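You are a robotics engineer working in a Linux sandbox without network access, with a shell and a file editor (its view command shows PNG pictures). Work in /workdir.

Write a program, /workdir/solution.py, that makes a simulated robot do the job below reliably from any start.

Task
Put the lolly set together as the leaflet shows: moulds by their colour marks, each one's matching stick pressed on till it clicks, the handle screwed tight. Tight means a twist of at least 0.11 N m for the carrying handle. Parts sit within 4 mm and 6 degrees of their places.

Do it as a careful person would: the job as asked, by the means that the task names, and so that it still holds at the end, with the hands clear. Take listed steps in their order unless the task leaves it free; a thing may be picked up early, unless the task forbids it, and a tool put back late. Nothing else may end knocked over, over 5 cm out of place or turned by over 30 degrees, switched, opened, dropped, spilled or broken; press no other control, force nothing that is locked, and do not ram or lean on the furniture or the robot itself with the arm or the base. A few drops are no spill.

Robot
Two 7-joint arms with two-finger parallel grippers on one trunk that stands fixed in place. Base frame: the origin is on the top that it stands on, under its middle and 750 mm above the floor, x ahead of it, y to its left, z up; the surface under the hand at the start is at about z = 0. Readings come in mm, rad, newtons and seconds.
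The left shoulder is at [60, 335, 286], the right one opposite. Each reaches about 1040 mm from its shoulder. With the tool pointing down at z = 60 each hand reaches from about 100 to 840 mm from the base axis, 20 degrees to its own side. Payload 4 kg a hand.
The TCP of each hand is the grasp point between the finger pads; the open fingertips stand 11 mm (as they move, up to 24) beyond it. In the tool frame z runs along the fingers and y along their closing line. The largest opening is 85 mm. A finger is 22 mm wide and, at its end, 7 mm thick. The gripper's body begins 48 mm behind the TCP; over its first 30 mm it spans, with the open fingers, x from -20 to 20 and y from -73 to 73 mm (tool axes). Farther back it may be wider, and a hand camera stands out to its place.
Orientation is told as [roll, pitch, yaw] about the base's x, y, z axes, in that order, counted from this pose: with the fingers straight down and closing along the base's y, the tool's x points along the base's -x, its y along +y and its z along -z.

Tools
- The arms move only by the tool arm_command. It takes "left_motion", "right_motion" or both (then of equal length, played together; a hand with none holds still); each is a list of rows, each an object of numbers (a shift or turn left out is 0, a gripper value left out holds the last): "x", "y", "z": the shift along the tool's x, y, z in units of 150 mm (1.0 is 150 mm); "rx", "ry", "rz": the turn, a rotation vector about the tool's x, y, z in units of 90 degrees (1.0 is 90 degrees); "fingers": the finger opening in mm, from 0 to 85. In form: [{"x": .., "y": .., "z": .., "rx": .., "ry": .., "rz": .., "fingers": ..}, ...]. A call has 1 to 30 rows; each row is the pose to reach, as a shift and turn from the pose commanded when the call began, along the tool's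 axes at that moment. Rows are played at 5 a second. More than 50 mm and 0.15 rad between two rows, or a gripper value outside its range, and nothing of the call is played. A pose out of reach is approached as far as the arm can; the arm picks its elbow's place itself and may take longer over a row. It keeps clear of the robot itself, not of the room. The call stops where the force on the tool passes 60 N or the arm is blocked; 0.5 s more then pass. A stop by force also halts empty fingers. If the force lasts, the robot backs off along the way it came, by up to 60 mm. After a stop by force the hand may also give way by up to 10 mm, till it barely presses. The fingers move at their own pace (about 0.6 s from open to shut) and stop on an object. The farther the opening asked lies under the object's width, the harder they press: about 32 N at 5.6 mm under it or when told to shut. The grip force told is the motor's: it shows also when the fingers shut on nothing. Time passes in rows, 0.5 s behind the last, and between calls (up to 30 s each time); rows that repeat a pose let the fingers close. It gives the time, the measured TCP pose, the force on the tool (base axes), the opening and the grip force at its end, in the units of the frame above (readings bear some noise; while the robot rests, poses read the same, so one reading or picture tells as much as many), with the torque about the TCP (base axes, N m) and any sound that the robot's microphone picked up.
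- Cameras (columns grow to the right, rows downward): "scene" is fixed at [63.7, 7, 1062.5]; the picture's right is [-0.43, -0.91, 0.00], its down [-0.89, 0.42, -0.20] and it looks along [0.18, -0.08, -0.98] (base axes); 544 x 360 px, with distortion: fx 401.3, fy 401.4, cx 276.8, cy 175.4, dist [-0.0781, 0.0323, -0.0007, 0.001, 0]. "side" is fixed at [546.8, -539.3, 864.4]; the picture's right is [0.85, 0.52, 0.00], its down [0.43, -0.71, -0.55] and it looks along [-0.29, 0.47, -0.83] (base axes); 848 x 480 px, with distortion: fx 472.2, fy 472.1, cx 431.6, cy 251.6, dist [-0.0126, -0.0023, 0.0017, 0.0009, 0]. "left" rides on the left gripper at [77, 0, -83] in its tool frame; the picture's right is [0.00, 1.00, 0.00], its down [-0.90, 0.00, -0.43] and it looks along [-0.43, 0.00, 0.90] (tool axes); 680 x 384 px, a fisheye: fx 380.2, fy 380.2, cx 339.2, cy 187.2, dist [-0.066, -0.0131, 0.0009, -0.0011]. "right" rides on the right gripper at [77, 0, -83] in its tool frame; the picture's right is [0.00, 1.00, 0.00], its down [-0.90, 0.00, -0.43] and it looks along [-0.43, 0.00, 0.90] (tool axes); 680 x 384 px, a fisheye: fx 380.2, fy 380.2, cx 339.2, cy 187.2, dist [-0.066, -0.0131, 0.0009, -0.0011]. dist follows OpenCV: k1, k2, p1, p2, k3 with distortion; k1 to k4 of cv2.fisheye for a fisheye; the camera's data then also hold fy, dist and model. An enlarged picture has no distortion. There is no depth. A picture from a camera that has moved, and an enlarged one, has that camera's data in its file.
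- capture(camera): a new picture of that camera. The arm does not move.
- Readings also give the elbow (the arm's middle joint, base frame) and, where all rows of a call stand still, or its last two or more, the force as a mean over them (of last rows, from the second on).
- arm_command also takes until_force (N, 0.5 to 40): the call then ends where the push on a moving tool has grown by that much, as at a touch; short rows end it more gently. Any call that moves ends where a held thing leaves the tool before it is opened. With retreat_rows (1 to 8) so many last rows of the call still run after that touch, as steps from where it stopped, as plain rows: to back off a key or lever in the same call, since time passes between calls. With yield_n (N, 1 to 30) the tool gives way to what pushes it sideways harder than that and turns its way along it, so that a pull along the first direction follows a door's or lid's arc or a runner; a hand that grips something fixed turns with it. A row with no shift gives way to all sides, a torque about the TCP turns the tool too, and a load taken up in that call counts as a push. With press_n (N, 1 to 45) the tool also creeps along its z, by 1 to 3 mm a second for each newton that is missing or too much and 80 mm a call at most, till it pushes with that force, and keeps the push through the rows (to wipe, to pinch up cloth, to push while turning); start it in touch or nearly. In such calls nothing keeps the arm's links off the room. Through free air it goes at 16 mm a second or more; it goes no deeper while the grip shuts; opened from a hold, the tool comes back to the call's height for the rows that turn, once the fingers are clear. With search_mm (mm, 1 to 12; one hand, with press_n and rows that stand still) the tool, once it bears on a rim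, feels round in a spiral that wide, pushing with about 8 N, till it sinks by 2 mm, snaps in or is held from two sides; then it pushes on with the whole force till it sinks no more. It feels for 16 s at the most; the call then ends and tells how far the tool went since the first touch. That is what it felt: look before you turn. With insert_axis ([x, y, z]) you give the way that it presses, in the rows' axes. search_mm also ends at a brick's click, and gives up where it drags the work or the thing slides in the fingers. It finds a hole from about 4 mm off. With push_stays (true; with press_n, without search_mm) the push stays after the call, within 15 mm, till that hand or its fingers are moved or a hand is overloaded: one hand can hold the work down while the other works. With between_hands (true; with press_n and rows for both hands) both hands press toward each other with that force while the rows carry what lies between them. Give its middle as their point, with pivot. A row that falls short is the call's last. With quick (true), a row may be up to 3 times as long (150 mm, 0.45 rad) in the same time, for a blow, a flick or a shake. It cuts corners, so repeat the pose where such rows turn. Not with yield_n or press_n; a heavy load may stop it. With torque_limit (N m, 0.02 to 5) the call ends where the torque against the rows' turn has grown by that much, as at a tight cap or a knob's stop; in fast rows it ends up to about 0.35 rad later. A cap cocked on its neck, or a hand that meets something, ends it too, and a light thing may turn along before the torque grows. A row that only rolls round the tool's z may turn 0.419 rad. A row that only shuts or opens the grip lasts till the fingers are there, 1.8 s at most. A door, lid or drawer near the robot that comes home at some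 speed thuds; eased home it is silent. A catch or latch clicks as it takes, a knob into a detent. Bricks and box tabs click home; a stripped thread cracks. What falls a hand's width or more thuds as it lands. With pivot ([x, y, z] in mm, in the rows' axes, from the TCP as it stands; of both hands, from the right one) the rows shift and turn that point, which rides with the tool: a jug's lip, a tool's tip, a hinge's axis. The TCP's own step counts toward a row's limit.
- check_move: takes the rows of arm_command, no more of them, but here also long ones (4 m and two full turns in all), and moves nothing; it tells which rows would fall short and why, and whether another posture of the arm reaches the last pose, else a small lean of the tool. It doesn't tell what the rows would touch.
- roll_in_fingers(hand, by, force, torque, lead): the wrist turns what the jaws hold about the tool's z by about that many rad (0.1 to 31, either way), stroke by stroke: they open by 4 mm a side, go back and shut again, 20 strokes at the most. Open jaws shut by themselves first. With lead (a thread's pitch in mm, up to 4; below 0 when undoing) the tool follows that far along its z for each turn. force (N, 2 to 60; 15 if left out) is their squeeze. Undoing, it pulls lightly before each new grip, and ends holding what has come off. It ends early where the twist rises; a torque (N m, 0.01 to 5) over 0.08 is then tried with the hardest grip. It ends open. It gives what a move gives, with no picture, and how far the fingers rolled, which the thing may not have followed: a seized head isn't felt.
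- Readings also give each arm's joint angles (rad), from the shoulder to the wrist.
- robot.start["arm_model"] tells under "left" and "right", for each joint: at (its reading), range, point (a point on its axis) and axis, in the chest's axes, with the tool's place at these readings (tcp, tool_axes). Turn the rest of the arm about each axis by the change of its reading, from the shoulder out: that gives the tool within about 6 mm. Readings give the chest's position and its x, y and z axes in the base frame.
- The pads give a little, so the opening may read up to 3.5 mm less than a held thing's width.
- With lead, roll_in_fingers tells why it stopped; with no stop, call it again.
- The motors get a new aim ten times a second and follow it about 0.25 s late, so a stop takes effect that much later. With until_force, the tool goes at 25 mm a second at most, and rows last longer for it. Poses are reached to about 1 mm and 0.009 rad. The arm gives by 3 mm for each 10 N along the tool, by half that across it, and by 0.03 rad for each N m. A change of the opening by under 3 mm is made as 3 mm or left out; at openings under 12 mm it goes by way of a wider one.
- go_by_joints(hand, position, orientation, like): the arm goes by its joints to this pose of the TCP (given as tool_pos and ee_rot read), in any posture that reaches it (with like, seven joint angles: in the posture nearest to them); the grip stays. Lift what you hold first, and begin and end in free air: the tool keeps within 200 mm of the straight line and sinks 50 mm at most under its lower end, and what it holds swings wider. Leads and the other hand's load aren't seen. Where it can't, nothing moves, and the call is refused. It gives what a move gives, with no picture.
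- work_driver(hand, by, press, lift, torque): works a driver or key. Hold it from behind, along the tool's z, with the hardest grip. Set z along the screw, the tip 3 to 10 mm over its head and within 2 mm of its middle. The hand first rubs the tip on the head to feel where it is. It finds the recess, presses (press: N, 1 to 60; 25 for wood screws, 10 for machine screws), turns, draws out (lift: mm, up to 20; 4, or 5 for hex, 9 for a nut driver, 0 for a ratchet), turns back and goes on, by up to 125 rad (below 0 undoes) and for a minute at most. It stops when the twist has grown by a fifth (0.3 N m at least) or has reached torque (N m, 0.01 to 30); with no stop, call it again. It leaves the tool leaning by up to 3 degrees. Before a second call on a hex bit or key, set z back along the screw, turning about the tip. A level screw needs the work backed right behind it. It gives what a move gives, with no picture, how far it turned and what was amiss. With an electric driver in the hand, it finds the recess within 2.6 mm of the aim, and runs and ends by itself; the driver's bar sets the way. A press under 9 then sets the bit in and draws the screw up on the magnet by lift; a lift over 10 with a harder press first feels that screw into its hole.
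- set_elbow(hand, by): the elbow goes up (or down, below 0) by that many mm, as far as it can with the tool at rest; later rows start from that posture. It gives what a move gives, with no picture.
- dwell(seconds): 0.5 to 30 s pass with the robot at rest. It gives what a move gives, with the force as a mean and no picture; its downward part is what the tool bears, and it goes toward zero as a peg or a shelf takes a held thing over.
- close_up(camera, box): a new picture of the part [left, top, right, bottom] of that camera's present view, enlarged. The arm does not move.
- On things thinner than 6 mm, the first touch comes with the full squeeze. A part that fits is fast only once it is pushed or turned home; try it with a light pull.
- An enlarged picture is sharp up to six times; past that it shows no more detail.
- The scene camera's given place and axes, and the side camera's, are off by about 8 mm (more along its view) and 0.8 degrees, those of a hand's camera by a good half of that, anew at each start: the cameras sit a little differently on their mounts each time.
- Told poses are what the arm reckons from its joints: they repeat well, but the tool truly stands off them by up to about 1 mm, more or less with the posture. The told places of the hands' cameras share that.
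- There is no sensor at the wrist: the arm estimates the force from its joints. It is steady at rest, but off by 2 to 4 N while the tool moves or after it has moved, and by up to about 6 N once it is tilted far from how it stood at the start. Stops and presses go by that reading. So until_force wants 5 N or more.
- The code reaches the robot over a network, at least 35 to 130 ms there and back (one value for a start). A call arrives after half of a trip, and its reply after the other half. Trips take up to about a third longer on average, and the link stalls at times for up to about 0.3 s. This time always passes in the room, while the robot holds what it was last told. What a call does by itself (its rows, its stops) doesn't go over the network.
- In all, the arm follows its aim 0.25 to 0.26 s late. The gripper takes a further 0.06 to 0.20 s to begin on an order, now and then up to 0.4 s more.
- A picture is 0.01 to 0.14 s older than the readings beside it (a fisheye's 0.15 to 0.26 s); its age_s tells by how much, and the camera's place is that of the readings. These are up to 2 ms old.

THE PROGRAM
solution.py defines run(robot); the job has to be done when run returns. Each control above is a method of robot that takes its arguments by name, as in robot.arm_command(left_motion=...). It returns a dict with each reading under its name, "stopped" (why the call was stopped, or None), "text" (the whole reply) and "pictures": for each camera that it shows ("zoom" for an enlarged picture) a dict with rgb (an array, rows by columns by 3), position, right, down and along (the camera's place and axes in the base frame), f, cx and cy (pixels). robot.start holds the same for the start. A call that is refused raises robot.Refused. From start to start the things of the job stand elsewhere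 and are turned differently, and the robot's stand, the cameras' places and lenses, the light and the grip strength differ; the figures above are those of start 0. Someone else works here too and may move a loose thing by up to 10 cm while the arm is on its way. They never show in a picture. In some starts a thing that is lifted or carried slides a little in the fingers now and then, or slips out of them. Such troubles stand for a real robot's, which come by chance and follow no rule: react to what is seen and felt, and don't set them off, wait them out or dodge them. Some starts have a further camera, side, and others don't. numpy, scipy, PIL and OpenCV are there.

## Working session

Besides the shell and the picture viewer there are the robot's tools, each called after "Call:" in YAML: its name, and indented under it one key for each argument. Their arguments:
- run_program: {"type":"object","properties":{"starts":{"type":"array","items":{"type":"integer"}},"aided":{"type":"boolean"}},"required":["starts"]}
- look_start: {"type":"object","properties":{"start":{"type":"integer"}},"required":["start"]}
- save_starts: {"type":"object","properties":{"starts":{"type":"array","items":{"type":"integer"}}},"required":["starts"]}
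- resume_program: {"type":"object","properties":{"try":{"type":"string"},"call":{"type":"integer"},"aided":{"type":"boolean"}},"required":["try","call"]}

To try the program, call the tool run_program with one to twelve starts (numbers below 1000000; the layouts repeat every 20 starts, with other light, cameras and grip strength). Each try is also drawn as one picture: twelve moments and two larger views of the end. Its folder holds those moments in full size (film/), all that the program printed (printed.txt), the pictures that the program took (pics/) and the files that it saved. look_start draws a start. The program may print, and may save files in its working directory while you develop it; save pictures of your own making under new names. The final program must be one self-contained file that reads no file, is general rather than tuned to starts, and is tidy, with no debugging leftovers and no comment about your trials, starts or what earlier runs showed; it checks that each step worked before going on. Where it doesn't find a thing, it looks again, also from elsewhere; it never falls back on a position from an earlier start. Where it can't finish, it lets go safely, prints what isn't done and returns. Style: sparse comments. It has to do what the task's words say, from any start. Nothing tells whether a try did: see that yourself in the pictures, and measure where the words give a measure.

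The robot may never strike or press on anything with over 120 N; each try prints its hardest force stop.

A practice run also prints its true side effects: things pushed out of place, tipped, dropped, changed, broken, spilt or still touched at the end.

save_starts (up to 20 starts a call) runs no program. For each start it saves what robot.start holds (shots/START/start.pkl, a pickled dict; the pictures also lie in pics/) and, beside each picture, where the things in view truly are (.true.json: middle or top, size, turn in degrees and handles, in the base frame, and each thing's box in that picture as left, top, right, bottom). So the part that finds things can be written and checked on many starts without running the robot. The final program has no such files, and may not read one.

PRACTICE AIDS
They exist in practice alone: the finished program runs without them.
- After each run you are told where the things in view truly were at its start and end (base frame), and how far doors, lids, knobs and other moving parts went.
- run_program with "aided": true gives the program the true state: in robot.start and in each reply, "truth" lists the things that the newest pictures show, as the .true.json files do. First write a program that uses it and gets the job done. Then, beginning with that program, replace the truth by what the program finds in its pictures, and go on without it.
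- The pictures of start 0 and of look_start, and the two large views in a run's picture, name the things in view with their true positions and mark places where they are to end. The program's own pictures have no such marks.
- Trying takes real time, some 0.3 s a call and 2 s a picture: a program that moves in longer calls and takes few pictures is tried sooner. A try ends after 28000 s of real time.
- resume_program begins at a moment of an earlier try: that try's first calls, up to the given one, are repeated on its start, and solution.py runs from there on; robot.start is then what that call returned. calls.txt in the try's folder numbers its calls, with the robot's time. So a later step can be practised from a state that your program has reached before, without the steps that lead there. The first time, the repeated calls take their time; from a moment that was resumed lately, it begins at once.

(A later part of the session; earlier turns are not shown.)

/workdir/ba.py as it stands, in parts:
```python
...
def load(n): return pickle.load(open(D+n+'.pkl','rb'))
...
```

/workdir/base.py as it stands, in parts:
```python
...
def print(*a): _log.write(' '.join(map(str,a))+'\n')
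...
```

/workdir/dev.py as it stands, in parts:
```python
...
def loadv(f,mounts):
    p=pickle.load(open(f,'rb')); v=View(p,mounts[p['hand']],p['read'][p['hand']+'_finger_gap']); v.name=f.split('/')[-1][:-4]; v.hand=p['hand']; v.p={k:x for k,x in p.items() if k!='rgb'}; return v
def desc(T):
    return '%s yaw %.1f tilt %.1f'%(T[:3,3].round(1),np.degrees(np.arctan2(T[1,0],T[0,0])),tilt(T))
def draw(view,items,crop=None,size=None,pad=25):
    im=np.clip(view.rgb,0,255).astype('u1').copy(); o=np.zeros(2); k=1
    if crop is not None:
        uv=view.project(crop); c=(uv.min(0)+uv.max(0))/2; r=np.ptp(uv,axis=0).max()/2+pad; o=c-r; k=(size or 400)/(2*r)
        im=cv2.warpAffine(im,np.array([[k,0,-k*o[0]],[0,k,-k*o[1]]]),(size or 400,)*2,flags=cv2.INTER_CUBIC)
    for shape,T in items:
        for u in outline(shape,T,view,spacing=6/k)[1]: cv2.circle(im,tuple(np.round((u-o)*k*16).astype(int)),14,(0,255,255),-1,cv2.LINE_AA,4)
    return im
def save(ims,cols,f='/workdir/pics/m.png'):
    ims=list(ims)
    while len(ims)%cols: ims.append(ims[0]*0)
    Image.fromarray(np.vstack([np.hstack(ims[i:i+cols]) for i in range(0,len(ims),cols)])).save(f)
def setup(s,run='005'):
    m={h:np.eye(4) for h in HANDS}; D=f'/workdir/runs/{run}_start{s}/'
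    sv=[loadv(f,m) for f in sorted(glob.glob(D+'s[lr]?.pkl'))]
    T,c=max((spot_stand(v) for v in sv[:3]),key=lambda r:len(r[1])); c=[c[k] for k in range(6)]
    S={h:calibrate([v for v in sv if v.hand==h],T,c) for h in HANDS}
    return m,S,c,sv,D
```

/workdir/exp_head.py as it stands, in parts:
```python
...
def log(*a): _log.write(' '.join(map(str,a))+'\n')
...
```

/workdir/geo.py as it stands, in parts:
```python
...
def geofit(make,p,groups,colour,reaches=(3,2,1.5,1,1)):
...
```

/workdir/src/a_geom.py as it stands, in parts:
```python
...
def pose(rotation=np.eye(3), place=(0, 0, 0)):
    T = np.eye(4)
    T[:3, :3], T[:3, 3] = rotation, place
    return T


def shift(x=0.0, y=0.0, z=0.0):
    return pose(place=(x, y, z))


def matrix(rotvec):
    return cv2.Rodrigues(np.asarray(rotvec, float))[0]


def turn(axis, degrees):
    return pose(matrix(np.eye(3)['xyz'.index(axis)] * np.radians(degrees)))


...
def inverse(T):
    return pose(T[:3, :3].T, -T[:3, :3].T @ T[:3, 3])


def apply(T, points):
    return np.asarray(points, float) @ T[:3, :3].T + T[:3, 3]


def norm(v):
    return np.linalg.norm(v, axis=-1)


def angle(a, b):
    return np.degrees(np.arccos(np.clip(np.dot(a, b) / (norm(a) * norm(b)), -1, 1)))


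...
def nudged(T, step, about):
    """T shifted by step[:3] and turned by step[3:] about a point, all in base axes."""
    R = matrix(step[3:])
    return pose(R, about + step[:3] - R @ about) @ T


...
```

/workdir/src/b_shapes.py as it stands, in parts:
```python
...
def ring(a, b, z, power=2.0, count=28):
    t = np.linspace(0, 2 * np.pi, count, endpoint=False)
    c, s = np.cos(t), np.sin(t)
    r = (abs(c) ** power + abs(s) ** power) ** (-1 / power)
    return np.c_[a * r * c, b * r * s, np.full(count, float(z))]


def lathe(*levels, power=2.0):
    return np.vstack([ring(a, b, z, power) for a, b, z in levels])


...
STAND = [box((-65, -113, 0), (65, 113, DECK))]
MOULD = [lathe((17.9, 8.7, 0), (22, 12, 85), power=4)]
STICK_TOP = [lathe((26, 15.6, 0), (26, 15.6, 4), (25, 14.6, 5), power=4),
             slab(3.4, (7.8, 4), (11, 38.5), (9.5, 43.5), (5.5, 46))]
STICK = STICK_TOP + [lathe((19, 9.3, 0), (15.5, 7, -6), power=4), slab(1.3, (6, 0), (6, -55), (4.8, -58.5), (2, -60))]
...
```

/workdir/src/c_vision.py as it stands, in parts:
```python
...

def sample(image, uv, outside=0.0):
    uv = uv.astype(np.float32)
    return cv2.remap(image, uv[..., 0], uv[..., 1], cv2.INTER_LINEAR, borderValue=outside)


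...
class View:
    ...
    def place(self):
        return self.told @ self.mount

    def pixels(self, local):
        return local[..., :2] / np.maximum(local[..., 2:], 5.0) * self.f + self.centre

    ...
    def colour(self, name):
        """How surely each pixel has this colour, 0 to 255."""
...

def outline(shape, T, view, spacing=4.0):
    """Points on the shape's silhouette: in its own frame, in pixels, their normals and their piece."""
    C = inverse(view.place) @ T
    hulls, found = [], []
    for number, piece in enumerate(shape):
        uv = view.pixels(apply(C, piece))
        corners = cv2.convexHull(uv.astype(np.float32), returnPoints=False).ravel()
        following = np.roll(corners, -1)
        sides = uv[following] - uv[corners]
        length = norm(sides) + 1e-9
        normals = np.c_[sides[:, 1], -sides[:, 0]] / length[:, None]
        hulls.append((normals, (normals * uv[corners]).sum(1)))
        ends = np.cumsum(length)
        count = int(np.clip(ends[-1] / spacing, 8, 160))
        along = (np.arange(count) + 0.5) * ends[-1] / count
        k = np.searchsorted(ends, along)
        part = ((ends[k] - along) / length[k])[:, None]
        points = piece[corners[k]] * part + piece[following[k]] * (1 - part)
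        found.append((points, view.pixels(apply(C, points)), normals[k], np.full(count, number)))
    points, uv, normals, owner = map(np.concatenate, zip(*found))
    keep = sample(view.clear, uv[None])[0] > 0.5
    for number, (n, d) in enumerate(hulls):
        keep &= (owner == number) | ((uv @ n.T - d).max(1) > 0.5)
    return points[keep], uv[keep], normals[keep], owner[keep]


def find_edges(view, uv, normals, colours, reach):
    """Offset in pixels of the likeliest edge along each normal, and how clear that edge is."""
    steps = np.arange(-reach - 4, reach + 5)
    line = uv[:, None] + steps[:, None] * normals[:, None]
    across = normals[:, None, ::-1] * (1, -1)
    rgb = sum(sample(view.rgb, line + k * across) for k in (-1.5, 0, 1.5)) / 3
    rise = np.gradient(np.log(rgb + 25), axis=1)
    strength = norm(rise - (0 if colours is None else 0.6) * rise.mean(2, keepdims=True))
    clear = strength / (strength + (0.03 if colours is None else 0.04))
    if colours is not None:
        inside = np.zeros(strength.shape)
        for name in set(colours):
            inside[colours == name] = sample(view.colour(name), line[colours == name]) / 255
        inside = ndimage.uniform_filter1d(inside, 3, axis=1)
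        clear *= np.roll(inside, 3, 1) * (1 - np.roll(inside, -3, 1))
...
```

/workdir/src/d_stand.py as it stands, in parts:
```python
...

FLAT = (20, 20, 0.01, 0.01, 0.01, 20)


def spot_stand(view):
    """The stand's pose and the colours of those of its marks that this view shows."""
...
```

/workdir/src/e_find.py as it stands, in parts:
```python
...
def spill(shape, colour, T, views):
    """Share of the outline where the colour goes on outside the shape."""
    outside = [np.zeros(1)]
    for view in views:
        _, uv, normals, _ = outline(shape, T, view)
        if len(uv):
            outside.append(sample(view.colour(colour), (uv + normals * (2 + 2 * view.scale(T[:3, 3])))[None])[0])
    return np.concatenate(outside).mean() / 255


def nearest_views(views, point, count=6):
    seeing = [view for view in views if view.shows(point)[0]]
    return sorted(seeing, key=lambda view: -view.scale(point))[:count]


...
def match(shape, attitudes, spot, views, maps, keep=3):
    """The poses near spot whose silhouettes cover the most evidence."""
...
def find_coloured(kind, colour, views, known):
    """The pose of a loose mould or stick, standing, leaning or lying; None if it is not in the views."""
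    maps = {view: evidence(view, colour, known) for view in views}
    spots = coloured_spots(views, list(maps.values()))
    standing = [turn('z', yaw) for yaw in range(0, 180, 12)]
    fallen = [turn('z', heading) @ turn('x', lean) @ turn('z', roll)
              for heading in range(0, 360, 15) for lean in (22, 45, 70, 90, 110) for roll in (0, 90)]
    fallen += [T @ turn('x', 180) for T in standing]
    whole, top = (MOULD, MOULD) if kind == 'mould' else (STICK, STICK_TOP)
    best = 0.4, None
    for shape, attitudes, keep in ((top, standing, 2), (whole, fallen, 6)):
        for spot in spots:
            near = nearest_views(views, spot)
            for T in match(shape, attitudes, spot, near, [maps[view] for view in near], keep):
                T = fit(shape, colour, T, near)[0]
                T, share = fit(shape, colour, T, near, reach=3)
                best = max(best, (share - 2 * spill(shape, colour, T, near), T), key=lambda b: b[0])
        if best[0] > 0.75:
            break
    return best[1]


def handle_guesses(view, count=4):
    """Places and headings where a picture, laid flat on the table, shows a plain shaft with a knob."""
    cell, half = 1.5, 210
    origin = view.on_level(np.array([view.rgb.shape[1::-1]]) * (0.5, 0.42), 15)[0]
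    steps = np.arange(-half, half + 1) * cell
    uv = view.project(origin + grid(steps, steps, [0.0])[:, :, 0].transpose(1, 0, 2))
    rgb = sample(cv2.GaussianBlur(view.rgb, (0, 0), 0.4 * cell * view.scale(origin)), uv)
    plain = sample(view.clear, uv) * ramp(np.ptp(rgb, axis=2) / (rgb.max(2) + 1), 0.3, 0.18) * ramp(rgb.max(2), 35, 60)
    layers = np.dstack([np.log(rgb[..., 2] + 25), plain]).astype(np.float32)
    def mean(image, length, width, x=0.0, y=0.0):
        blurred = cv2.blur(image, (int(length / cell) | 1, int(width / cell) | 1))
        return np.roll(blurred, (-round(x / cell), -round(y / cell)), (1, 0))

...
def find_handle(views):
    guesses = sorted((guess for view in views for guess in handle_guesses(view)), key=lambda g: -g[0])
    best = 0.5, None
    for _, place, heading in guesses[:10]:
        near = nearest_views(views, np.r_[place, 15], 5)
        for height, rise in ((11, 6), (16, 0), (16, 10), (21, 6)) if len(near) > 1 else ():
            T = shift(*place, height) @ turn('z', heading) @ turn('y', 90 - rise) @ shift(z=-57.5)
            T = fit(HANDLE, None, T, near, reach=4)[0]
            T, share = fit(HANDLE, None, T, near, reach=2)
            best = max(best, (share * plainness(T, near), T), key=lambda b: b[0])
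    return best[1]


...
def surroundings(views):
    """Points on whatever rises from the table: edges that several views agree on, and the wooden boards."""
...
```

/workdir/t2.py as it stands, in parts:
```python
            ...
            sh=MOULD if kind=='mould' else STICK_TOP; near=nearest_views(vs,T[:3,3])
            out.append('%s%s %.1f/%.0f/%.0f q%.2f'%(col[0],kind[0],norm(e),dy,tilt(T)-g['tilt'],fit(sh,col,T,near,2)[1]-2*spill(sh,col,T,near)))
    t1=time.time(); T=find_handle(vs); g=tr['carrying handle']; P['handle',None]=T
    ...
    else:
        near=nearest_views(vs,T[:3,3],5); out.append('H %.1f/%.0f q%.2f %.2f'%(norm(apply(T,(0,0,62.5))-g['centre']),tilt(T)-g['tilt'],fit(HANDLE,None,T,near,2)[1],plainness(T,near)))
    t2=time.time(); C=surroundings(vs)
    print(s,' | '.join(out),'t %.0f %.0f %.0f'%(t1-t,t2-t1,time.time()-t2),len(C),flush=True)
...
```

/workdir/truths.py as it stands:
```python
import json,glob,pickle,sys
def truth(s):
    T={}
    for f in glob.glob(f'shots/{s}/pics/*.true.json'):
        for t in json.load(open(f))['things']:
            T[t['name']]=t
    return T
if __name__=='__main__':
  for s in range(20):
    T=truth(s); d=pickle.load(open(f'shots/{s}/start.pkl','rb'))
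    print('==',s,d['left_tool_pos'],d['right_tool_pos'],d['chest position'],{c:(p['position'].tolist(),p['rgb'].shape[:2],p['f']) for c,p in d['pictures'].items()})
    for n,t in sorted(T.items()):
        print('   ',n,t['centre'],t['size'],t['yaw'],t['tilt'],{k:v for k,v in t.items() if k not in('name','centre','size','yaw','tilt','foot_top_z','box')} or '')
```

View /workdir/pics/m.png

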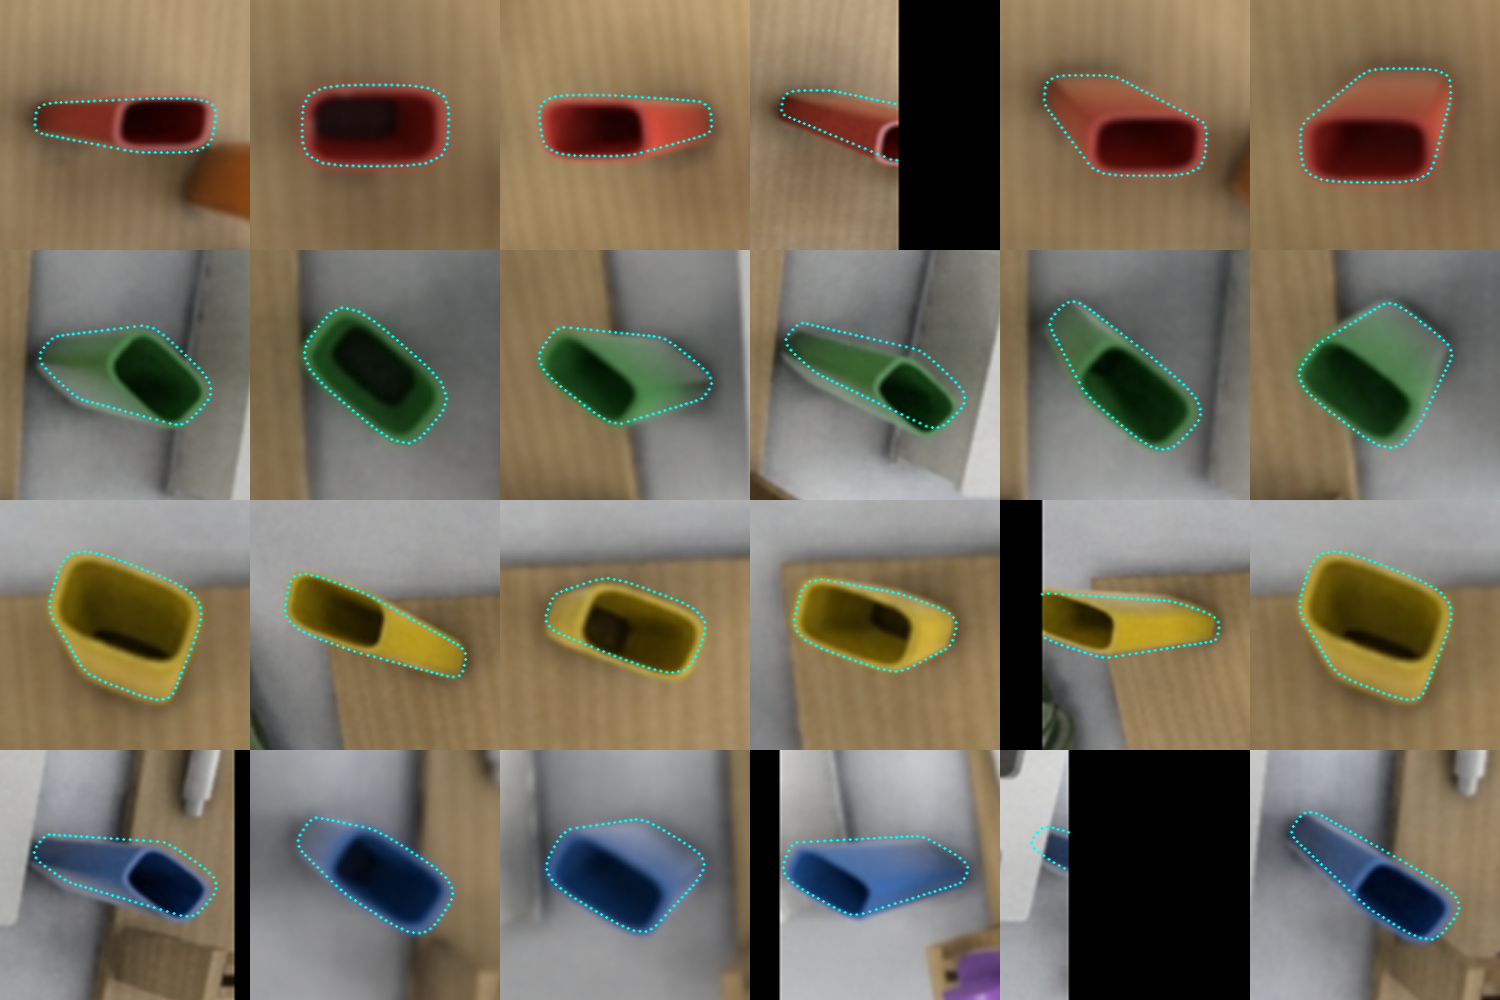

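```bash
pkill -f t2.py; cd /workdir; python - <<'E'
from dev import *
tr=truth(14)
for k,v in tr.items(): print(k,{a:b for a,b in v.items() if a not in('name','box')})
E
ls runs/005_start14 | head -50
```

```text
lolly stand {'centre': [313.0, 5.0, 35.0], 'size': [226.0, 130.0, 69.0], 'yaw': -92.0, 'tilt': 0, 'foot_top_z': [0.0, 69.0]}
red lolly mould {'centre': [313.0, -315.0, 53.0], 'size': [44.0, 24.0, 85.0], 'yaw': -90.0, 'tilt': 0, 'foot_top_z': [10.0, 95.0]}
orange lolly mould {'centre': [281.0, -397.0, 53.0], 'size': [44.0, 24.0, 85.0], 'yaw': -26.0, 'tilt': 0, 'foot_top_z': [10.0, 95.0]}
yellow lolly mould {'centre': [420.0, 399.0, 53.0], 'size': [44.0, 24.0, 85.0], 'yaw': -110.0, 'tilt': 0, 'foot_top_z': [10.0, 95.0]}
green lolly mould {'centre': [311.0, 173.0, 43.0], 'size': [44.0, 24.0, 85.0], 'yaw': -130.0, 'tilt': 0, 'foot_top_z': [0.0, 85.0]}
blue lolly mould {'centre': [270.0, -159.0, 43.0], 'size': [44.0, 24.0, 85.0], 'yaw': -122.0, 'tilt': 0, 'foot_top_z': [0.0, 85.0]}
purple lolly mould {'centre': [321.0, 323.0, 53.0], 'size': [44.0, 24.0, 85.0], 'yaw': -88.0, 'tilt': 0, 'foot_top_z': [10.0, 95.0]}
red lolly stick {'centre': [231.0, 248.0, 75.0], 'size': [52.0, 31.0, 106.0], 'yaw': -88.0, 'tilt': 0, 'foot_top_z': [22.0, 128.0]}
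orange lolly stick {'centre': [228.0, 320.0, 75.0], 'size': [52.0, 31.0, 106.0], 'yaw': -88.0, 'tilt': 0, 'foot_top_z': [22.0, 128.0]}
yellow lolly stick {'centre': [220.0, -315.0, 75.0], 'size': [52.0, 31.0, 106.0], 'yaw': -90.0, 'tilt': 0, 'foot_top_z': [22.0, 128.0]}
green lolly stick {'centre': [220.0, -387.0, 75.0], 'size': [52.0, 31.0, 106.0], 'yaw': -90.0, 'tilt': 0, 'foot_top_z': [22.0, 128.0]}
blue lolly stick {'centre': [225.0, 392.0, 75.0], 'size': [52.0, 31.0, 106.0], 'yaw': -88.0, 'tilt': 0, 'foot_top_z': [22.0, 128.0]}
purple lolly stick {'centre': [220.0, -243.0, 75.0], 'size': [52.0, 31.0, 106.0], 'yaw': -90.0, 'tilt': 0, 'foot_top_z': [22.0, 128.0]}
carrying handle {'centre': [360.0, -216.0, 21.0], 'size': [31.0, 31.0, 125.0], 'yaw': -177.0, 'tilt': 84, 'foot_top_z': [-1.0, 42.0]}
lid {'centre': [550.0, 290.0, 201.0], 'size': [27.0, 27.0, 11.0], 'yaw': -78.0, 'tilt': 0, 'foot_top_z': [196.0, 207.0]}
almond drink carton {'centre': [550.0, 290.0, 102.0], 'size': [90.0, 61.0, 203.0], 'yaw': -78.0, 'tilt': 0, 'foot_top_z': [0.0, 203.0]}
calls.txt
film
film.png
log.pkl
log.txt
pics
printed.txt
sl0.pkl
sl0.png
sl1.pkl
sl1.png
sl2.pkl
sl2.png
sl3.pkl
sl3.png
solution.py
sr0.pkl
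sr0.png
sr1.pkl
sr1.png
sr2.pkl
sr2.png
sr3.pkl
sr3.png
vl0.pkl
vl0.png
vl1.pkl
vl1.png
vl2.pkl
vl2.png
vl3.pkl
vl3.png
vl4.pkl
vl4.png
vr0.pkl
vr0.png
vr1.pkl
vr1.png
vr2.pkl
vr2.png
vr3.pkl
vr3.png
vr4.pkl
vr4.png
```

```bash
cd /workdir
python - <<'E'
import re
p='src/c_vision.py'; s=open(p).read()
a=s.index('def outline('); 
s=s[:a]+'''def outline(shape, T, view, spacing=4.0):
    """Points on the shape's silhouette and round its flat pieces: in its own frame, in pixels, normals, piece."""
    C = inverse(view.place) @ T
    eye, hulls, found = inverse(C)[:3, 3], {}, []
    for number, piece in enumerate(shape):
        flat = np.ptp(piece[:, 2]) == 0
        if flat and found and angle(eye - piece.mean(0), (0, 0, 1)) > 72:
            continue
        uv = view.pixels(apply(C, piece))
        corners = cv2.convexHull(uv.astype(np.float32), returnPoints=False).ravel()
        following = np.roll(corners, -1)
        sides = uv[following] - uv[corners]
        length = norm(sides) + 1e-9
        normals = np.c_[sides[:, 1], -sides[:, 0]] / length[:, None]
        if not flat:
            hulls[number] = normals, (normals * uv[corners]).sum(1)
        ends = np.cumsum(length)
        count = int(np.clip(ends[-1] / spacing, 8, 160))
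        along = (np.arange(count) + 0.5) * ends[-1] / count
        k = np.searchsorted(ends, along)
        part = ((ends[k] - along) / length[k])[:, None]
        points = piece[corners[k]] * part + piece[following[k]] * (1 - part)
        found.append((points, view.pixels(apply(C, points)), normals[k], np.full(count, number)))
    points, uv, normals, owner = map(np.concatenate, zip(*found))
    keep, flat = sample(view.clear, uv[None])[0] > 0.5, ~np.isin(owner, list(hulls))
    for number, (n, d) in hulls.items():
        keep &= flat | (owner == number) | ((uv @ n.T - d).max(1) > 0.5)
    return points[keep], uv[keep], normals[keep], owner[keep]


def find_edges(view, uv, normals, colours, reach):
    """Offset in pixels of the likeliest edge along each normal, and how clear that edge is."""
    steps = np.arange(-reach - 4, reach + 5)
    line = uv[:, None] + steps[:, None] * normals[:, None]
    across = normals[:, None, ::-1] * (1, -1)
    rgb = sum(sample(view.rgb, line + k * across) for k in (-1.5, 0, 1.5)) / 3
    rise = np.gradient(np.log(rgb + 25), axis=1)
    strength, clear = np.zeros((2, *rise.shape[:2]))
    for name in set(colours):
        own = colours == name
        if name == 'plain':
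            strength[own] = norm(rise[own])
            clear[own] = strength[own] / (strength[own] + 0.03)
        elif name == 'dark':
            strength[own] = np.maximum(rise[own].mean(2), 0)
            clear[own] = strength[own] ** 2 / (strength[own] ** 2 + 0.06 ** 2)
        else:
            strength[own] = norm(rise[own] - 0.6 * rise[own].mean(2, keepdims=True))
            inside = ndimage.uniform_filter1d(sample(view.colour(name), line[own]) / 255, 3, axis=1)
            clear[own] = strength[own] / (strength[own] + 0.04) * np.roll(inside, 3, 1) * (1 - np.roll(inside, -3, 1))
    clear *= ndimage.minimum_filter1d(sample(view.clear, line), 7, axis=1)
    clear *= strength >= ndimage.maximum_filter1d(strength, 3, axis=1)
    k = 4 + (clear * np.exp(-0.5 * (steps / reach) ** 2))[:, 4:-4].argmax(1)
    rows = np.arange(len(uv))
    a, b, c = (strength[rows, k + j] for j in (-1, 0, 1))
    return steps[k] + np.clip(0.5 * (c - a) / np.maximum(2 * b - a - c, 1e-6), -0.5, 0.5), clear[rows, k]


def fit(shape, colour, T, views, reach=6.0, trust=(20, 20, 20, 20, 20, 20), axes=np.eye(3), pivot=None):
    """Moves the shape onto the edges in the views; returns its pose and the share of its outline on edges.
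    trust: how far (mm, degrees) it may shift along these axes and turn about them through its point pivot."""
    pivot = np.vstack(shape).mean(0) if pivot is None else pivot
    slack = np.repeat([0.003 * view.f for view in views], 2)
    stiffness = 1 / np.r_[trust[:3], np.radians(trust[3:]), slack] ** 2
    names = np.broadcast_to(colour, len(shape))
    gone, share = np.zeros(len(stiffness)), 0.0
    for width in np.maximum(reach * np.array([1, 1, 0.7, 0.5, 0.35, 0.25, 0.2, 0.2]), 1.0):
        about, rows = apply(T, pivot), []
        for k, view in enumerate(views):
            points, uv, normals, owner = outline(shape, T, view)
            if not len(uv):
                continue
            scale, own = view.scale(about), slice(6 + 2 * k, 8 + 2 * k)
            span = max(2, int(round(width * scale)))
            offset, weight = find_edges(view, uv + gone[own], normals, names[owner], span)
            world = apply(T, points)
            local = apply(inverse(view.place), world)
            g = np.c_[normals, -(normals * local[:, :2]).sum(1) / local[:, 2]] * view.f / local[:, 2:]
            g = g @ view.place[:3, :3].T
            J = np.zeros((len(uv), len(gone)))
            J[:, :6], J[:, own] = np.c_[g @ axes, np.cross(world - about, g) @ axes], normals
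            hit = (weight > 0.15) & (abs(offset) < max(1.2, 0.6 * scale))
            rows.append((J, offset, weight, np.full(len(uv), 0.35 * span), hit))
        if not rows:
            return T, 0.0
        J, offset, weight, spread, hit = map(np.concatenate, zip(*rows))
        step, share = np.zeros(len(gone)), hit.mean()
        for _ in range(4):
            w = weight / (spread ** 2 + (offset - J @ step) ** 2)
            step = np.linalg.solve(J.T * w @ J + np.diag(stiffness), J.T @ (w * offset) - stiffness * gone)
        T, gone = nudged(T, np.r_[axes @ step[:3], axes @ step[3:6]], about), gone + step
    return T, share

'''
open(p,'w').write(s)
p='src/b_shapes.py'; s=open(p).read()
s=s.replace("MOULD = [lathe((17.9, 8.7, 0), (22, 12, 85), power=4)]","MOULD = [lathe((17.9, 8.7, 0), (22, 12, 85), power=4), ring(19.6, 9.6, 85, 4)]")
open(p,'w').write(s)
E
cat > t3.py <<'E'
from dev import *
s=int(sys.argv[1]); cols=sys.argv[2:]
m,S,c,sv,D=setup(s); tr=truth(s); vs=[loadv(f,m) for f in sorted(glob.glob(D+'v??.pkl'))]
ims=[]
for col in cols:
    g=tr[f'{col} lolly mould']; G=shift(*g['centre'])@turn('z',g['yaw'])@shift(z=-43)
    near=nearest_views(vs,G[:3,3],4); T,sh=fit(MOULD,(col,'dark'),G,near,4)
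    print(col,desc(G),'|',desc(T),sh,[ (v.name,round(float(fit(MOULD,(col,'dark'),G,[v],3)[1]),2)) for v in near])
E
python t3.py 14 red green yellow blue; sed -n 1,40p geo.py | cut -c1-220
```

```text
red [ 313. -315.   10.] yaw -90.0 tilt 0.0 | [ 311.4 -314.9    7.6] yaw -90.0 tilt 0.4 0.6486486486486487 [('vr0', 0.68), ('vr2', 0.53), ('vr4', 0.7), ('vl0', 0.64)]
green [311. 173.   0.] yaw -130.0 tilt 0.0 | [311.3 169.   -1.6] yaw -129.9 tilt 3.1 0.4857142857142857 [('vl3', 0.63), ('vl1', 0.66), ('vr0', 0.56), ('vl4', 0.65)]
yellow [420. 399.  10.] yaw -110.0 tilt 0.0 | [419.8 399.4   9.9] yaw -109.3 tilt 0.1 0.7628458498023716 [('vl3', 0.81), ('vl1', 0.75), ('vl4', 0.72), ('vl2', 0.78)]
blue [ 270. -159.    0.] yaw -122.0 tilt 0.0 | [ 268.4 -157.    -3.4] yaw -122.5 tilt 1.1 0.5976095617529881 [('vl1', 0.67), ('vr0', 0.48), ('vr2', 0.56), ('vr4', 0.84)]
from dev import *
m={'left':pose(matrix(np.radians([.21,-.16,.29])),(.8,-4.1,-.2)),'right':pose(matrix(np.radians([.3,-.02,.03])),(-.6,-4.3,1.1))}
V4=lambda n:loadv(f'runs/004_start0/{n}.pkl',m); V6=lambda n:loadv(f'runs/006_start0/{n}.pkl',m)
def sd(piece,T,v,uv):
    p=v.project(apply(T,piece)); h=cv2.convexHull(p.astype('f4'),returnPoints=False).ravel(); a=p[h]; s=np.roll(a,-1,0)-a; n=np.c_[s[:,1],-s[:,0]]/(norm(s)[:,None]+1e-9)
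    return (uv@n.T-(n*a).sum(1)).max(1)
def geofit(make,p,groups,colour,reaches=(3,2,1.5,1,1)):
    p=np.array(p,float); p0=p.copy(); Ts=[fit(make(p),colour,T,vs,8)[0] for T,vs in groups]
    for reach in reaches:
        obs=[]; sh=make(p)
        for g,(T,(_,vs)) in enumerate(zip(Ts,groups)):
            for v in vs:
                _,uv,n,o=outline(sh,T,v); k=v.scale(T[:3,3]); off,w=find_edges(v,uv,n,None if colour is None or reach<=1 else np.full(len(uv),colour),max(2,int(reach*k)))
                obs.append((g,v,uv+off[:,None]*n,w/k,o))
        def res(x):
            sh=make(x[:len(p)]); r=[(x[:len(p)]-p0)*0.02]
            for g,v,uv,w,o in obs:
                T=nudged(Ts[g],x[len(p)+6*g:len(p)+6*g+6]*[1,1,1,.01,.01,.01],Ts[g][:3,3])
                r+=[sd(sh[j],T,v,uv[o==j])*w[o==j] for j in range(len(sh)) if (o==j).any()]
            return np.concatenate(r)
        s=least_squares(res,np.r_[p,np.zeros(6*len(Ts))],loss='cauchy',f_scale=0.1,diff_step=None,max_nfev=15); x=s.x
        Ts=[nudged(T,x[len(p)+6*g:len(p)+6*g+6]*[1,1,1,.01,.01,.01],T[:3,3]) for g,T in enumerate(Ts)]; p=x[:len(p)]
    print(p,np.median(abs(s.fun)).round(3),*[desc(T) for T in Ts],sep='\n ')
    return [draw(v,[(make(p),T)],apply(T,np.vstack(make(p))),400) for T,(_,vs) in zip(Ts,groups) for v in vs]
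if __name__=='__main__':
  a=geofit(lambda p:[lathe((p[0],p[1],0),(p[2],p[3],85),power=p[4])],[18,9,22,12,4],[(shift(316,-367,10)@turn('z',91),[V4('m0'),V4('m1'),V4('m2'),V4('m3'),V6('a0'),V6('a1')])],'red')
  def stick(p): return [lathe((p[0],p[1],0),(p[0],p[1],p[2]),(p[0]-1,p[1]-1,p[2]+1),power=p[3]),slab(p[4],(p[5],4),(p[6],p[7]),(p[6]-1.5,(p[7]+2*p[8])/3),(p[9],p[8])),lathe((p[10],p[11],0),(p[12],p[13],-p[14]),power=4),s
  c=shift(330,-80,250)
  b=geofit(stick,[26,15.5,4,4,4,8,11,39,46,6,17,9,14,7,6,1.5,6,2],[(c@turn('z',90),[V6('c0'),V6('b2')]),(c,[V6('c1')]),(shift(330,-80,260)@turn('x',40)@shift(z=-10),[V6('c2')]),(shift(222.5,-297,82)@turn('z',91),[V6('b0'
  ax=np.array([400-460,-235+138,20.]); T=shift(428,-192,15)@pose(matrix(swing([0,0,1],ax/norm(ax))))@shift(z=-62.5)
  c=geofit(lambda p:[lathe((p[0]-1.5,p[0]-1.5,0),(p[0],p[0],1.5),(p[0],p[0],p[1])),lathe((p[2],p[2],p[1]),(p[2],p[2],p[3])),lathe((p[4]-p[6],p[4]-p[6],p[3]),(p[4],p[4],p[3]+p[6]),(p[4],p[4],p[5]-p[7]),(p[4]-p[7],p[4]-p[7
  v=V6('a1'); e=cv2.resize(np.clip(255*(v.rgb[300:660,160:520]/70)**0.7,0,255).astype('u1'),(400,400))
  v=V6('a5'); e2=cv2.resize(np.clip(255*(v.rgb[280:530,220:470]/90)**0.7,0,255).astype('u1'),(400,400))
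  save([a[1],a[5],e,e2,b[0],b[1],b[2],b[5]]+c,4)
```

```bash
cd /workdir; cat > t4.py <<'E'
from dev import *
m={'left':pose(matrix(np.radians([.21,-.16,.29])),(.8,-4.1,-.2)),'right':pose(matrix(np.radians([.3,-.02,.03])),(-.6,-4.3,1.1))}
V4=lambda n:loadv(f'runs/004_start0/{n}.pkl',m); V6=lambda n:loadv(f'runs/006_start0/{n}.pkl',m)
T0=shift(316,-367,10)@turn('z',91); ims=[]
for v in [V4('m0'),V4('m1'),V4('m2'),V4('m3'),V6('a0'),V6('a1')]:
    T,sh=fit(MOULD[:1],'red',T0,[v],6,(9,9,1,.1,.1,9))
    p,uv,n,o=outline(MOULD,T,v); k=v.scale(apply(T,(0,0,85))); off,w=find_edges(v,uv[o==1],n[o==1],np.full((o==1).sum(),'dark'),int(2*k)+1)
    p=p[o==1]; print(desc(T),round(sh,2),'scale',round(k,1),'ends',np.median(off[abs(p[:,0])>19])/k,'sides',np.median(off[abs(p[:,1])>9.3])/k,np.median(w))
    ims.append(draw(v,[(MOULD,T)],apply(T,MOULD[0]),330,15))
save(ims,3)
E
python t4.py
```

```text
[ 315.9 -367.7   10.4] yaw 90.7 tilt 0.0 0.7 scale 7.1 ends -0.4946221178732697 sides 0.836607295430084 0.9505884780312881
[ 315.7 -368.1    9.8] yaw 91.0 tilt 0.0 0.88 scale 6.1 ends -0.5969798748976441 sides 0.5274439768922673 0.9596070330744266
[ 316.  -375.7    6.7] yaw 87.6 tilt 0.0 0.44 scale 5.9 ends 0.6491855248060663 sides 1.1631120028292599 0.985028836901167
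[ 315.9 -363.8    9. ] yaw 91.0 tilt 0.0 0.83 scale 6.0 ends 0.5525138022861464 sides 0.894635135745289 0.8941426834186318
[ 316.4 -367.1   10.6] yaw 90.9 tilt 0.0 0.62 scale 6.3 ends -0.6395812812003115 sides 0.8017192029330141 0.9691499843234781
[ 315.9 -366.5    8.8] yaw 88.0 tilt 0.0 0.32 scale 9.3 ends 1.4546131911361793 sides 0.7550370181875773 0.9755467966181133
```

View /workdir/pics/m.png

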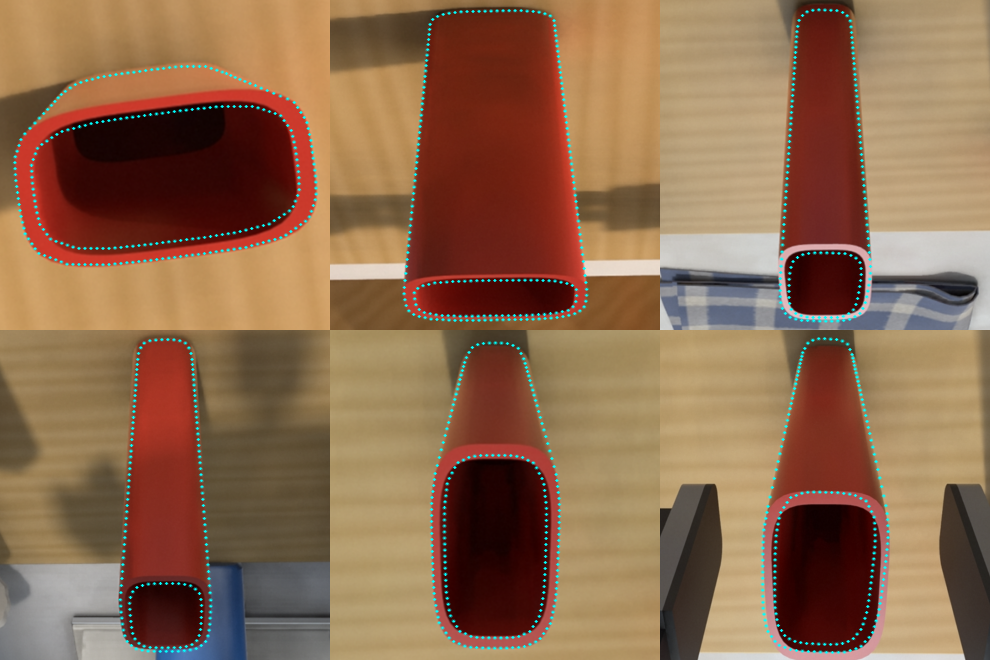

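```bash
cd /workdir; python - <<'E'
s=open('geo.py').read()
s=s.replace("None if colour is None or reach<=1 else np.full(len(uv),colour)","np.array([c if c=='dark' or reach>1 else 'plain' for c in np.broadcast_to(colour,len(sh))])[o]")
s=s[:s.index("if __name__")]+'''if __name__=='__main__':
  a=geofit(lambda p:[lathe((p[0],p[1],0),(p[2],p[3],85),power=p[4]),ring(p[5],p[6],85,p[4])],[18,9,22,12,4,19.2,10.4],[(shift(316,-367,10)@turn('z',91),[v]) for v in [V4('m0'),V4('m1'),V4('m2'),V4('m3'),V6('a0'),V6('a1')]],('red','dark'))
  save(a,3)
'''
open('geo.py','w').write(s)
E
python geo.py
```

```text
[17.4   8.48 21.84 11.96  4.27 18.94 10.35]
 0.05
 [ 310.3 -368.2   11.2] yaw 90.8 tilt 3.8
 [ 318.7 -367.9   10.8] yaw 90.7 tilt 0.3
 [ 316.4 -366.4   10.4] yaw 90.8 tilt 0.2
 [ 316.1 -367.2   11.9] yaw 90.4 tilt 1.8
 [ 316.5 -366.7   11.2] yaw 90.9 tilt 0.1
 [ 316.5 -366.8   10.9] yaw 90.8 tilt 0.1
```

View /workdir/pics/m.png

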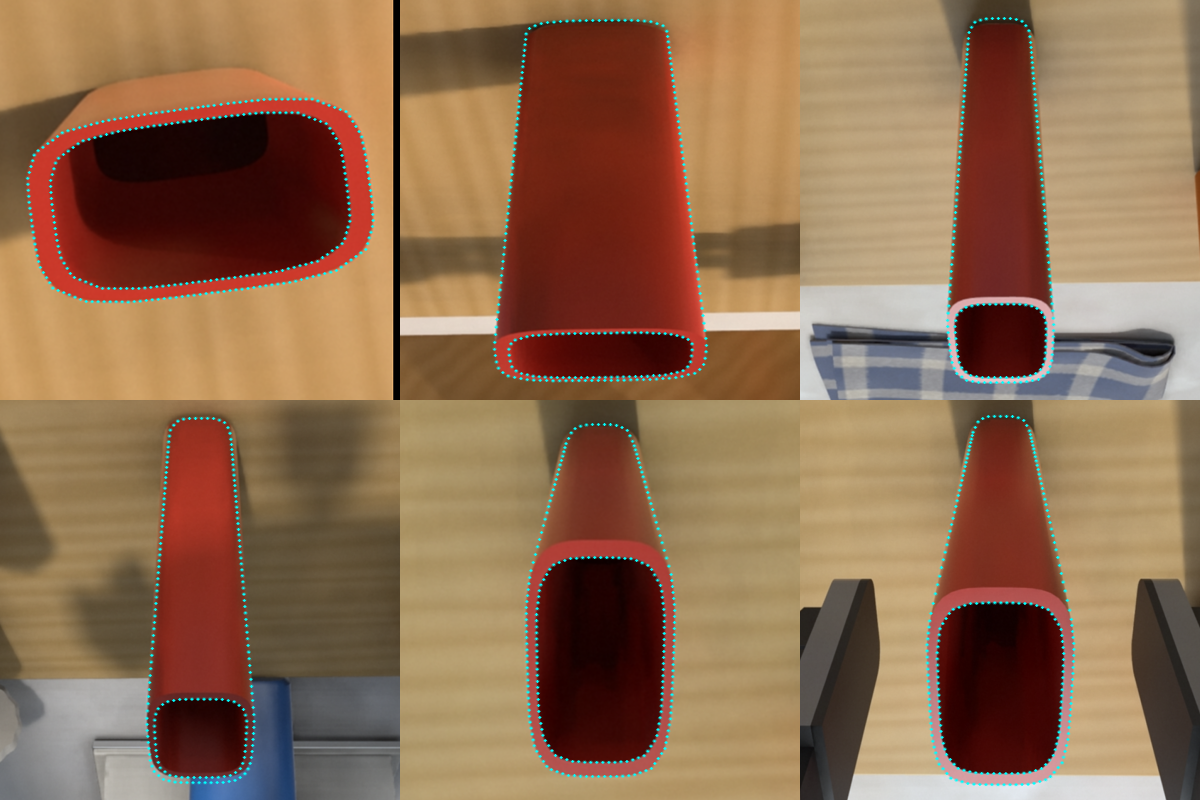

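```bash
cd /workdir; python - <<'E'
p='src/b_shapes.py'; s=open(p).read()
s=s.replace("MOULD = [lathe((17.9, 8.7, 0), (22, 12, 85), power=4), ring(19.6, 9.6, 85, 4)]","MOULD = [lathe((17.6, 8.6, 0), (21.9, 12, 85), power=4.25), ring(19, 10.4, 85, 4.25)]")
open(p,'w').write(s)
p='src/e_find.py'; s=open(p).read()
s=s.replace('''        _, uv, normals, _ = outline(shape, T, view)
''','''        _, uv, normals, _ = outline([piece for piece in shape if np.ptp(piece[:, 2])], T, view)
''')
s=s.replace("def nearest_views(views, point, count=6):","def nearest_views(views, point, count=4):")
s=s.replace("return sorted(seeing, key=lambda view: -view.scale(point))[:count]","return sorted(seeing, key=lambda view: norm(view.place[:3, 3] - point))[:count]")
a=s.index("    whole, top = (MOULD, MOULD)"); b=s.index("def handle_guesses")
s=s[:a]+'''    whole, top, looks = (MOULD, MOULD, (colour, 'dark')) if kind == 'mould' else (STICK, STICK_TOP, colour)
    best = 0.4, None
    for shape, attitudes, keep, trust in ((top, standing, 2, ERECT), (whole, fallen, 6, LOOSE)):
        for spot in spots:
            near = nearest_views(views, spot)
            for T in match(shape, attitudes, spot, near, [maps[view] for view in near], keep):
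                T = fit(shape, looks, T, near, trust=trust)[0]
                T, share = fit(shape, looks, T, near, reach=3, trust=trust)
                best = max(best, (share - 2 * spill(shape, colour, T, near), T), key=lambda b: b[0])
        if best[0] > 0.65:
            break
    return best[1]


'''+s[b:]
s=s.replace("HANDLE, None","HANDLE, 'plain'")
open(p,'w').write(s)
p='src/d_stand.py'; s=open(p).read()
s=s.replace("FLAT = (20, 20, 0.01, 0.01, 0.01, 20)\n\n\n","")
open(p,'w').write(s)
p='src/c_vision.py'; s=open(p).read()
s=s.replace("\n\n\ndef sample(","\nLOOSE, ERECT, FLAT = (20, 20, 20, 20, 20, 20), (20, 20, 20, 0.01, 0.01, 20), (20, 20, 0.01, 0.01, 0.01, 20)\n\n\ndef sample(",1)
s=s.replace("trust=(20, 20, 20, 20, 20, 20)","trust=LOOSE")
open(p,'w').write(s)
s=open('t2.py').read()
s=s.replace("fit(sh,col,T","fit(sh,(col,'dark') if kind=='mould' else col,T").replace("HANDLE,None","HANDLE,'plain'")
s=s.replace("C=surroundings(vs)","C=pickle.load(open(f'/tmp/world{s}.pkl','rb'))[3] if s!=18 else surroundings(vs)")
open('t2.py','w').write(s)
E
export OMP_NUM_THREADS=1 OPENBLAS_NUM_THREADS=1; (python t2.py 0 1 6 8 9 > /tmp/a.txt &  python t2.py 11 13 14 15 18 > /tmp/b.txt; wait); cat /tmp/a.txt /tmp/b.txt
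```

```text
0 ym 2.9/0/0 q0.82 | om 4.7/0/0 q0.73 | rm 7.0/1/0 q0.58 | pm 6.2/-1/0 q0.72 | bm 5.8/0/1 q0.91 | gm 4.7/1/0 q0.62 | ys 1.9/1/0 q0.93 | os 3.2/-0/0 q0.81 | rs 4.2/-0/0 q0.99 | ps 2.9/0/0 q1.00 | bs 3.2/-0/0 q0.99 | gs 5.7/2/0 q0.97 | H 0.5/-0 q0.97 0.95 t 35 8 0 32552
1 ym 3.2/-1/0 q0.79 | om 215.6/-81/-88 q0.66 | rm 5.1/-0/0 q0.63 | pm 9.4/-1/1 q0.64 | bm 6.0/-0/1 q0.93 | gm 9.2/-0/0 q0.56 | ys 1.1/0/0 q0.89 | os 4.9/-0/0 q0.85 | rs 6.1/-0/0 q0.88 | ps 2.0/0/0 q0.96 | bs 6.4/-1/0 q0.93 | gs 3.3/-0/0 q0.92 | H 2.6/-0 q0.97 0.95 t 34 8 0 33147
6 ym 3.2/0/0 q0.78 | om 3.3/1/-2 q0.97 | rm 6.2/-0/0 q0.55 | pm 7.7/-1/0 q0.65 | bm 4.3/0/0 q0.76 | gm 7.6/1/1 q0.61 | ys 2.7/-0/0 q0.98 | os 3.1/-1/0 q0.84 | rs 5.7/-1/0 q0.97 | ps 1.7/-0/0 q0.99 | bs 3.9/-1/0 q0.98 | gs 4.6/-0/0 q0.96 | H 6.2/-2 q0.96 0.98 t 33 8 0 33428
8 ym 3.6/-1/-1 q0.95 | om 1.4/-0/1 q0.95 | rm 8.2/1/0 q0.53 | pm 3.9/0/0 q0.77 | bm 6.3/0/0 q0.70 | gm 5.0/-1/0 q0.59 | ys 2.5/0/0 q0.95 | os 2.6/-0/0 q0.82 | rs 3.6/-0/0 q0.99 | ps 1.9/1/0 q0.95 | bs 2.9/-1/0 q1.00 | gs 5.1/0/0 q0.98 | H 1.6/0 q1.00 0.96 t 40 8 0 32354
9 ym 7.4/-2/0 q0.48 | om 4.5/1/0 q0.76 | rm 5.9/1/0 q0.70 | pm 7.8/-2/0 q0.60 | bm 5.8/0/0 q0.77 | gm 7.7/0/178 q0.60 | ys 3.4/1/0 q0.95 | os 5.9/-0/0 q0.84 | rs 5.8/-0/0 q0.96 | ps 2.6/0/0 q0.97 | bs 4.7/-0/0 q0.90 | gs 3.7/1/0 q0.95 | H 1.6/0 q0.95 0.93 t 33 9 0 31306
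11 ym 1.3/-3/-2 q0.98 | om 4.5/0/0 q0.79 | rm 6.2/0/0 q0.67 | pm 4.9/-1/0 q0.73 | bm 3.9/-53/3 q0.87 | gm 5.7/-0/0 q0.64 | ys 2.3/1/0 q0.93 | os 3.3/-1/0 q0.82 | rs 4.0/-1/0 q1.00 | ps 3.7/0/0 q0.98 | bs 3.0/-1/0 q1.00 | gs 4.5/0/0 q0.99 | H 2.8/0 q0.98 0.97 t 35 9 0 28427
13 ym 3.2/-1/0 q0.77 | om 5.5/0/0 q0.69 | rm 7.1/0/0 q0.64 | pm 7.1/-1/0 q0.64 | bm 4.7/0/0 q0.77 | gm 3.9/-1/1 q0.92 | ys 2.8/1/0 q0.93 | os 4.4/-2/0 q0.88 | rs 5.9/-1/0 q0.96 | ps 3.1/0/0 q0.97 | bs 4.5/-1/0 q0.97 | gs 4.4/0/0 q0.90 | H 3.6/-1 q0.96 0.98 t 26 7 0 33395
14 ym 2.0/0/0 q0.72 | om 6.2/-0/0 q0.68 | rm 8.0/-1/177 q0.55 | pm 5.7/-1/0 q0.70 | bm 9.8/-2/0 q0.53 | gm 7.0/0/0 q0.58 | ys 4.6/1/0 q0.96 | os 3.0/-0/0 q0.94 | rs 5.3/-0/0 q0.98 | ps 2.9/0/0 q0.97 | bs 3.6/-1/0 q0.98 | gs 3.6/1/0 q0.96 | H 1.1/0 q0.96 0.93 t 34 8 0 30428
15 ym 2.4/-1/0 q0.78 | om 7.4/0/-2 q0.97 | rm 5.9/0/0 q0.61 | pm 6.1/0/0 q0.73 | bm 4.5/0/0 q0.75 | gm 1.7/-1/-0 q0.98 | ys 1.1/1/0 q0.97 | os 3.8/-1/0 q0.85 | rs 5.3/-0/0 q0.97 | ps 1.0/0/0 q0.96 | bs 4.2/-0/0 q1.00 | gs 2.1/1/0 q0.95 | H 6.2/0 q0.88 0.91 t 30 8 0 32429
18 ym 3.4/-3/-3 q0.94 | om 4.8/1/0 q0.69 | rm 7.0/1/0 q0.63 | pm 6.6/0/0 q0.74 | bm 6.0/0/0 q0.67 | gm 8.2/0/1 q0.62 | ys 1.8/2/0 q0.93 | os 5.1/-0/0 q0.84 | rs 5.1/-0/0 q0.98 | ps 2.1/1/0 q1.00 | bs 4.7/0/0 q1.00 | gs 4.9/1/0 q0.97 | H 2.7/-1 q0.97 1.00 t 32 9 33 31588
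```

```bash
cd /workdir; cat > t3.py <<'E'
from dev import *
ims=[]
for s,col in [(9,'yellow'),(9,'green'),(14,'red'),(1,'orange')]:
    m,S,c,sv,D=setup(s); tr=truth(s); vs=[loadv(f,m) for f in sorted(glob.glob(D+'v??.pkl'))]
    P=pickle.load(open(f'/tmp/world{s}.pkl','rb'))[2]; T=P['mould',col]
    g=tr[f'{col} lolly mould']; print(g['centre'],apply(T,(0,0,42.5)))
    near=nearest_views(vs,T[:3,3],4)
    ims+=[draw(v,[(MOULD,T)],apply(T,MOULD[0]),250,15) for v in (near*2)[:4]]
save(ims,4)
E
python t3.py
```

```text
[276.0, 427.0, 53.0] [274.04 429.43  46.24]
[369.0, 168.0, 43.0] [367.62 170.15  50.24]
[313.0, -315.0, 53.0] [ 311.22 -316.33   60.7 ]
[345.0, -560.0, 12.0] [ 261.41 -365.32   52.04]
```

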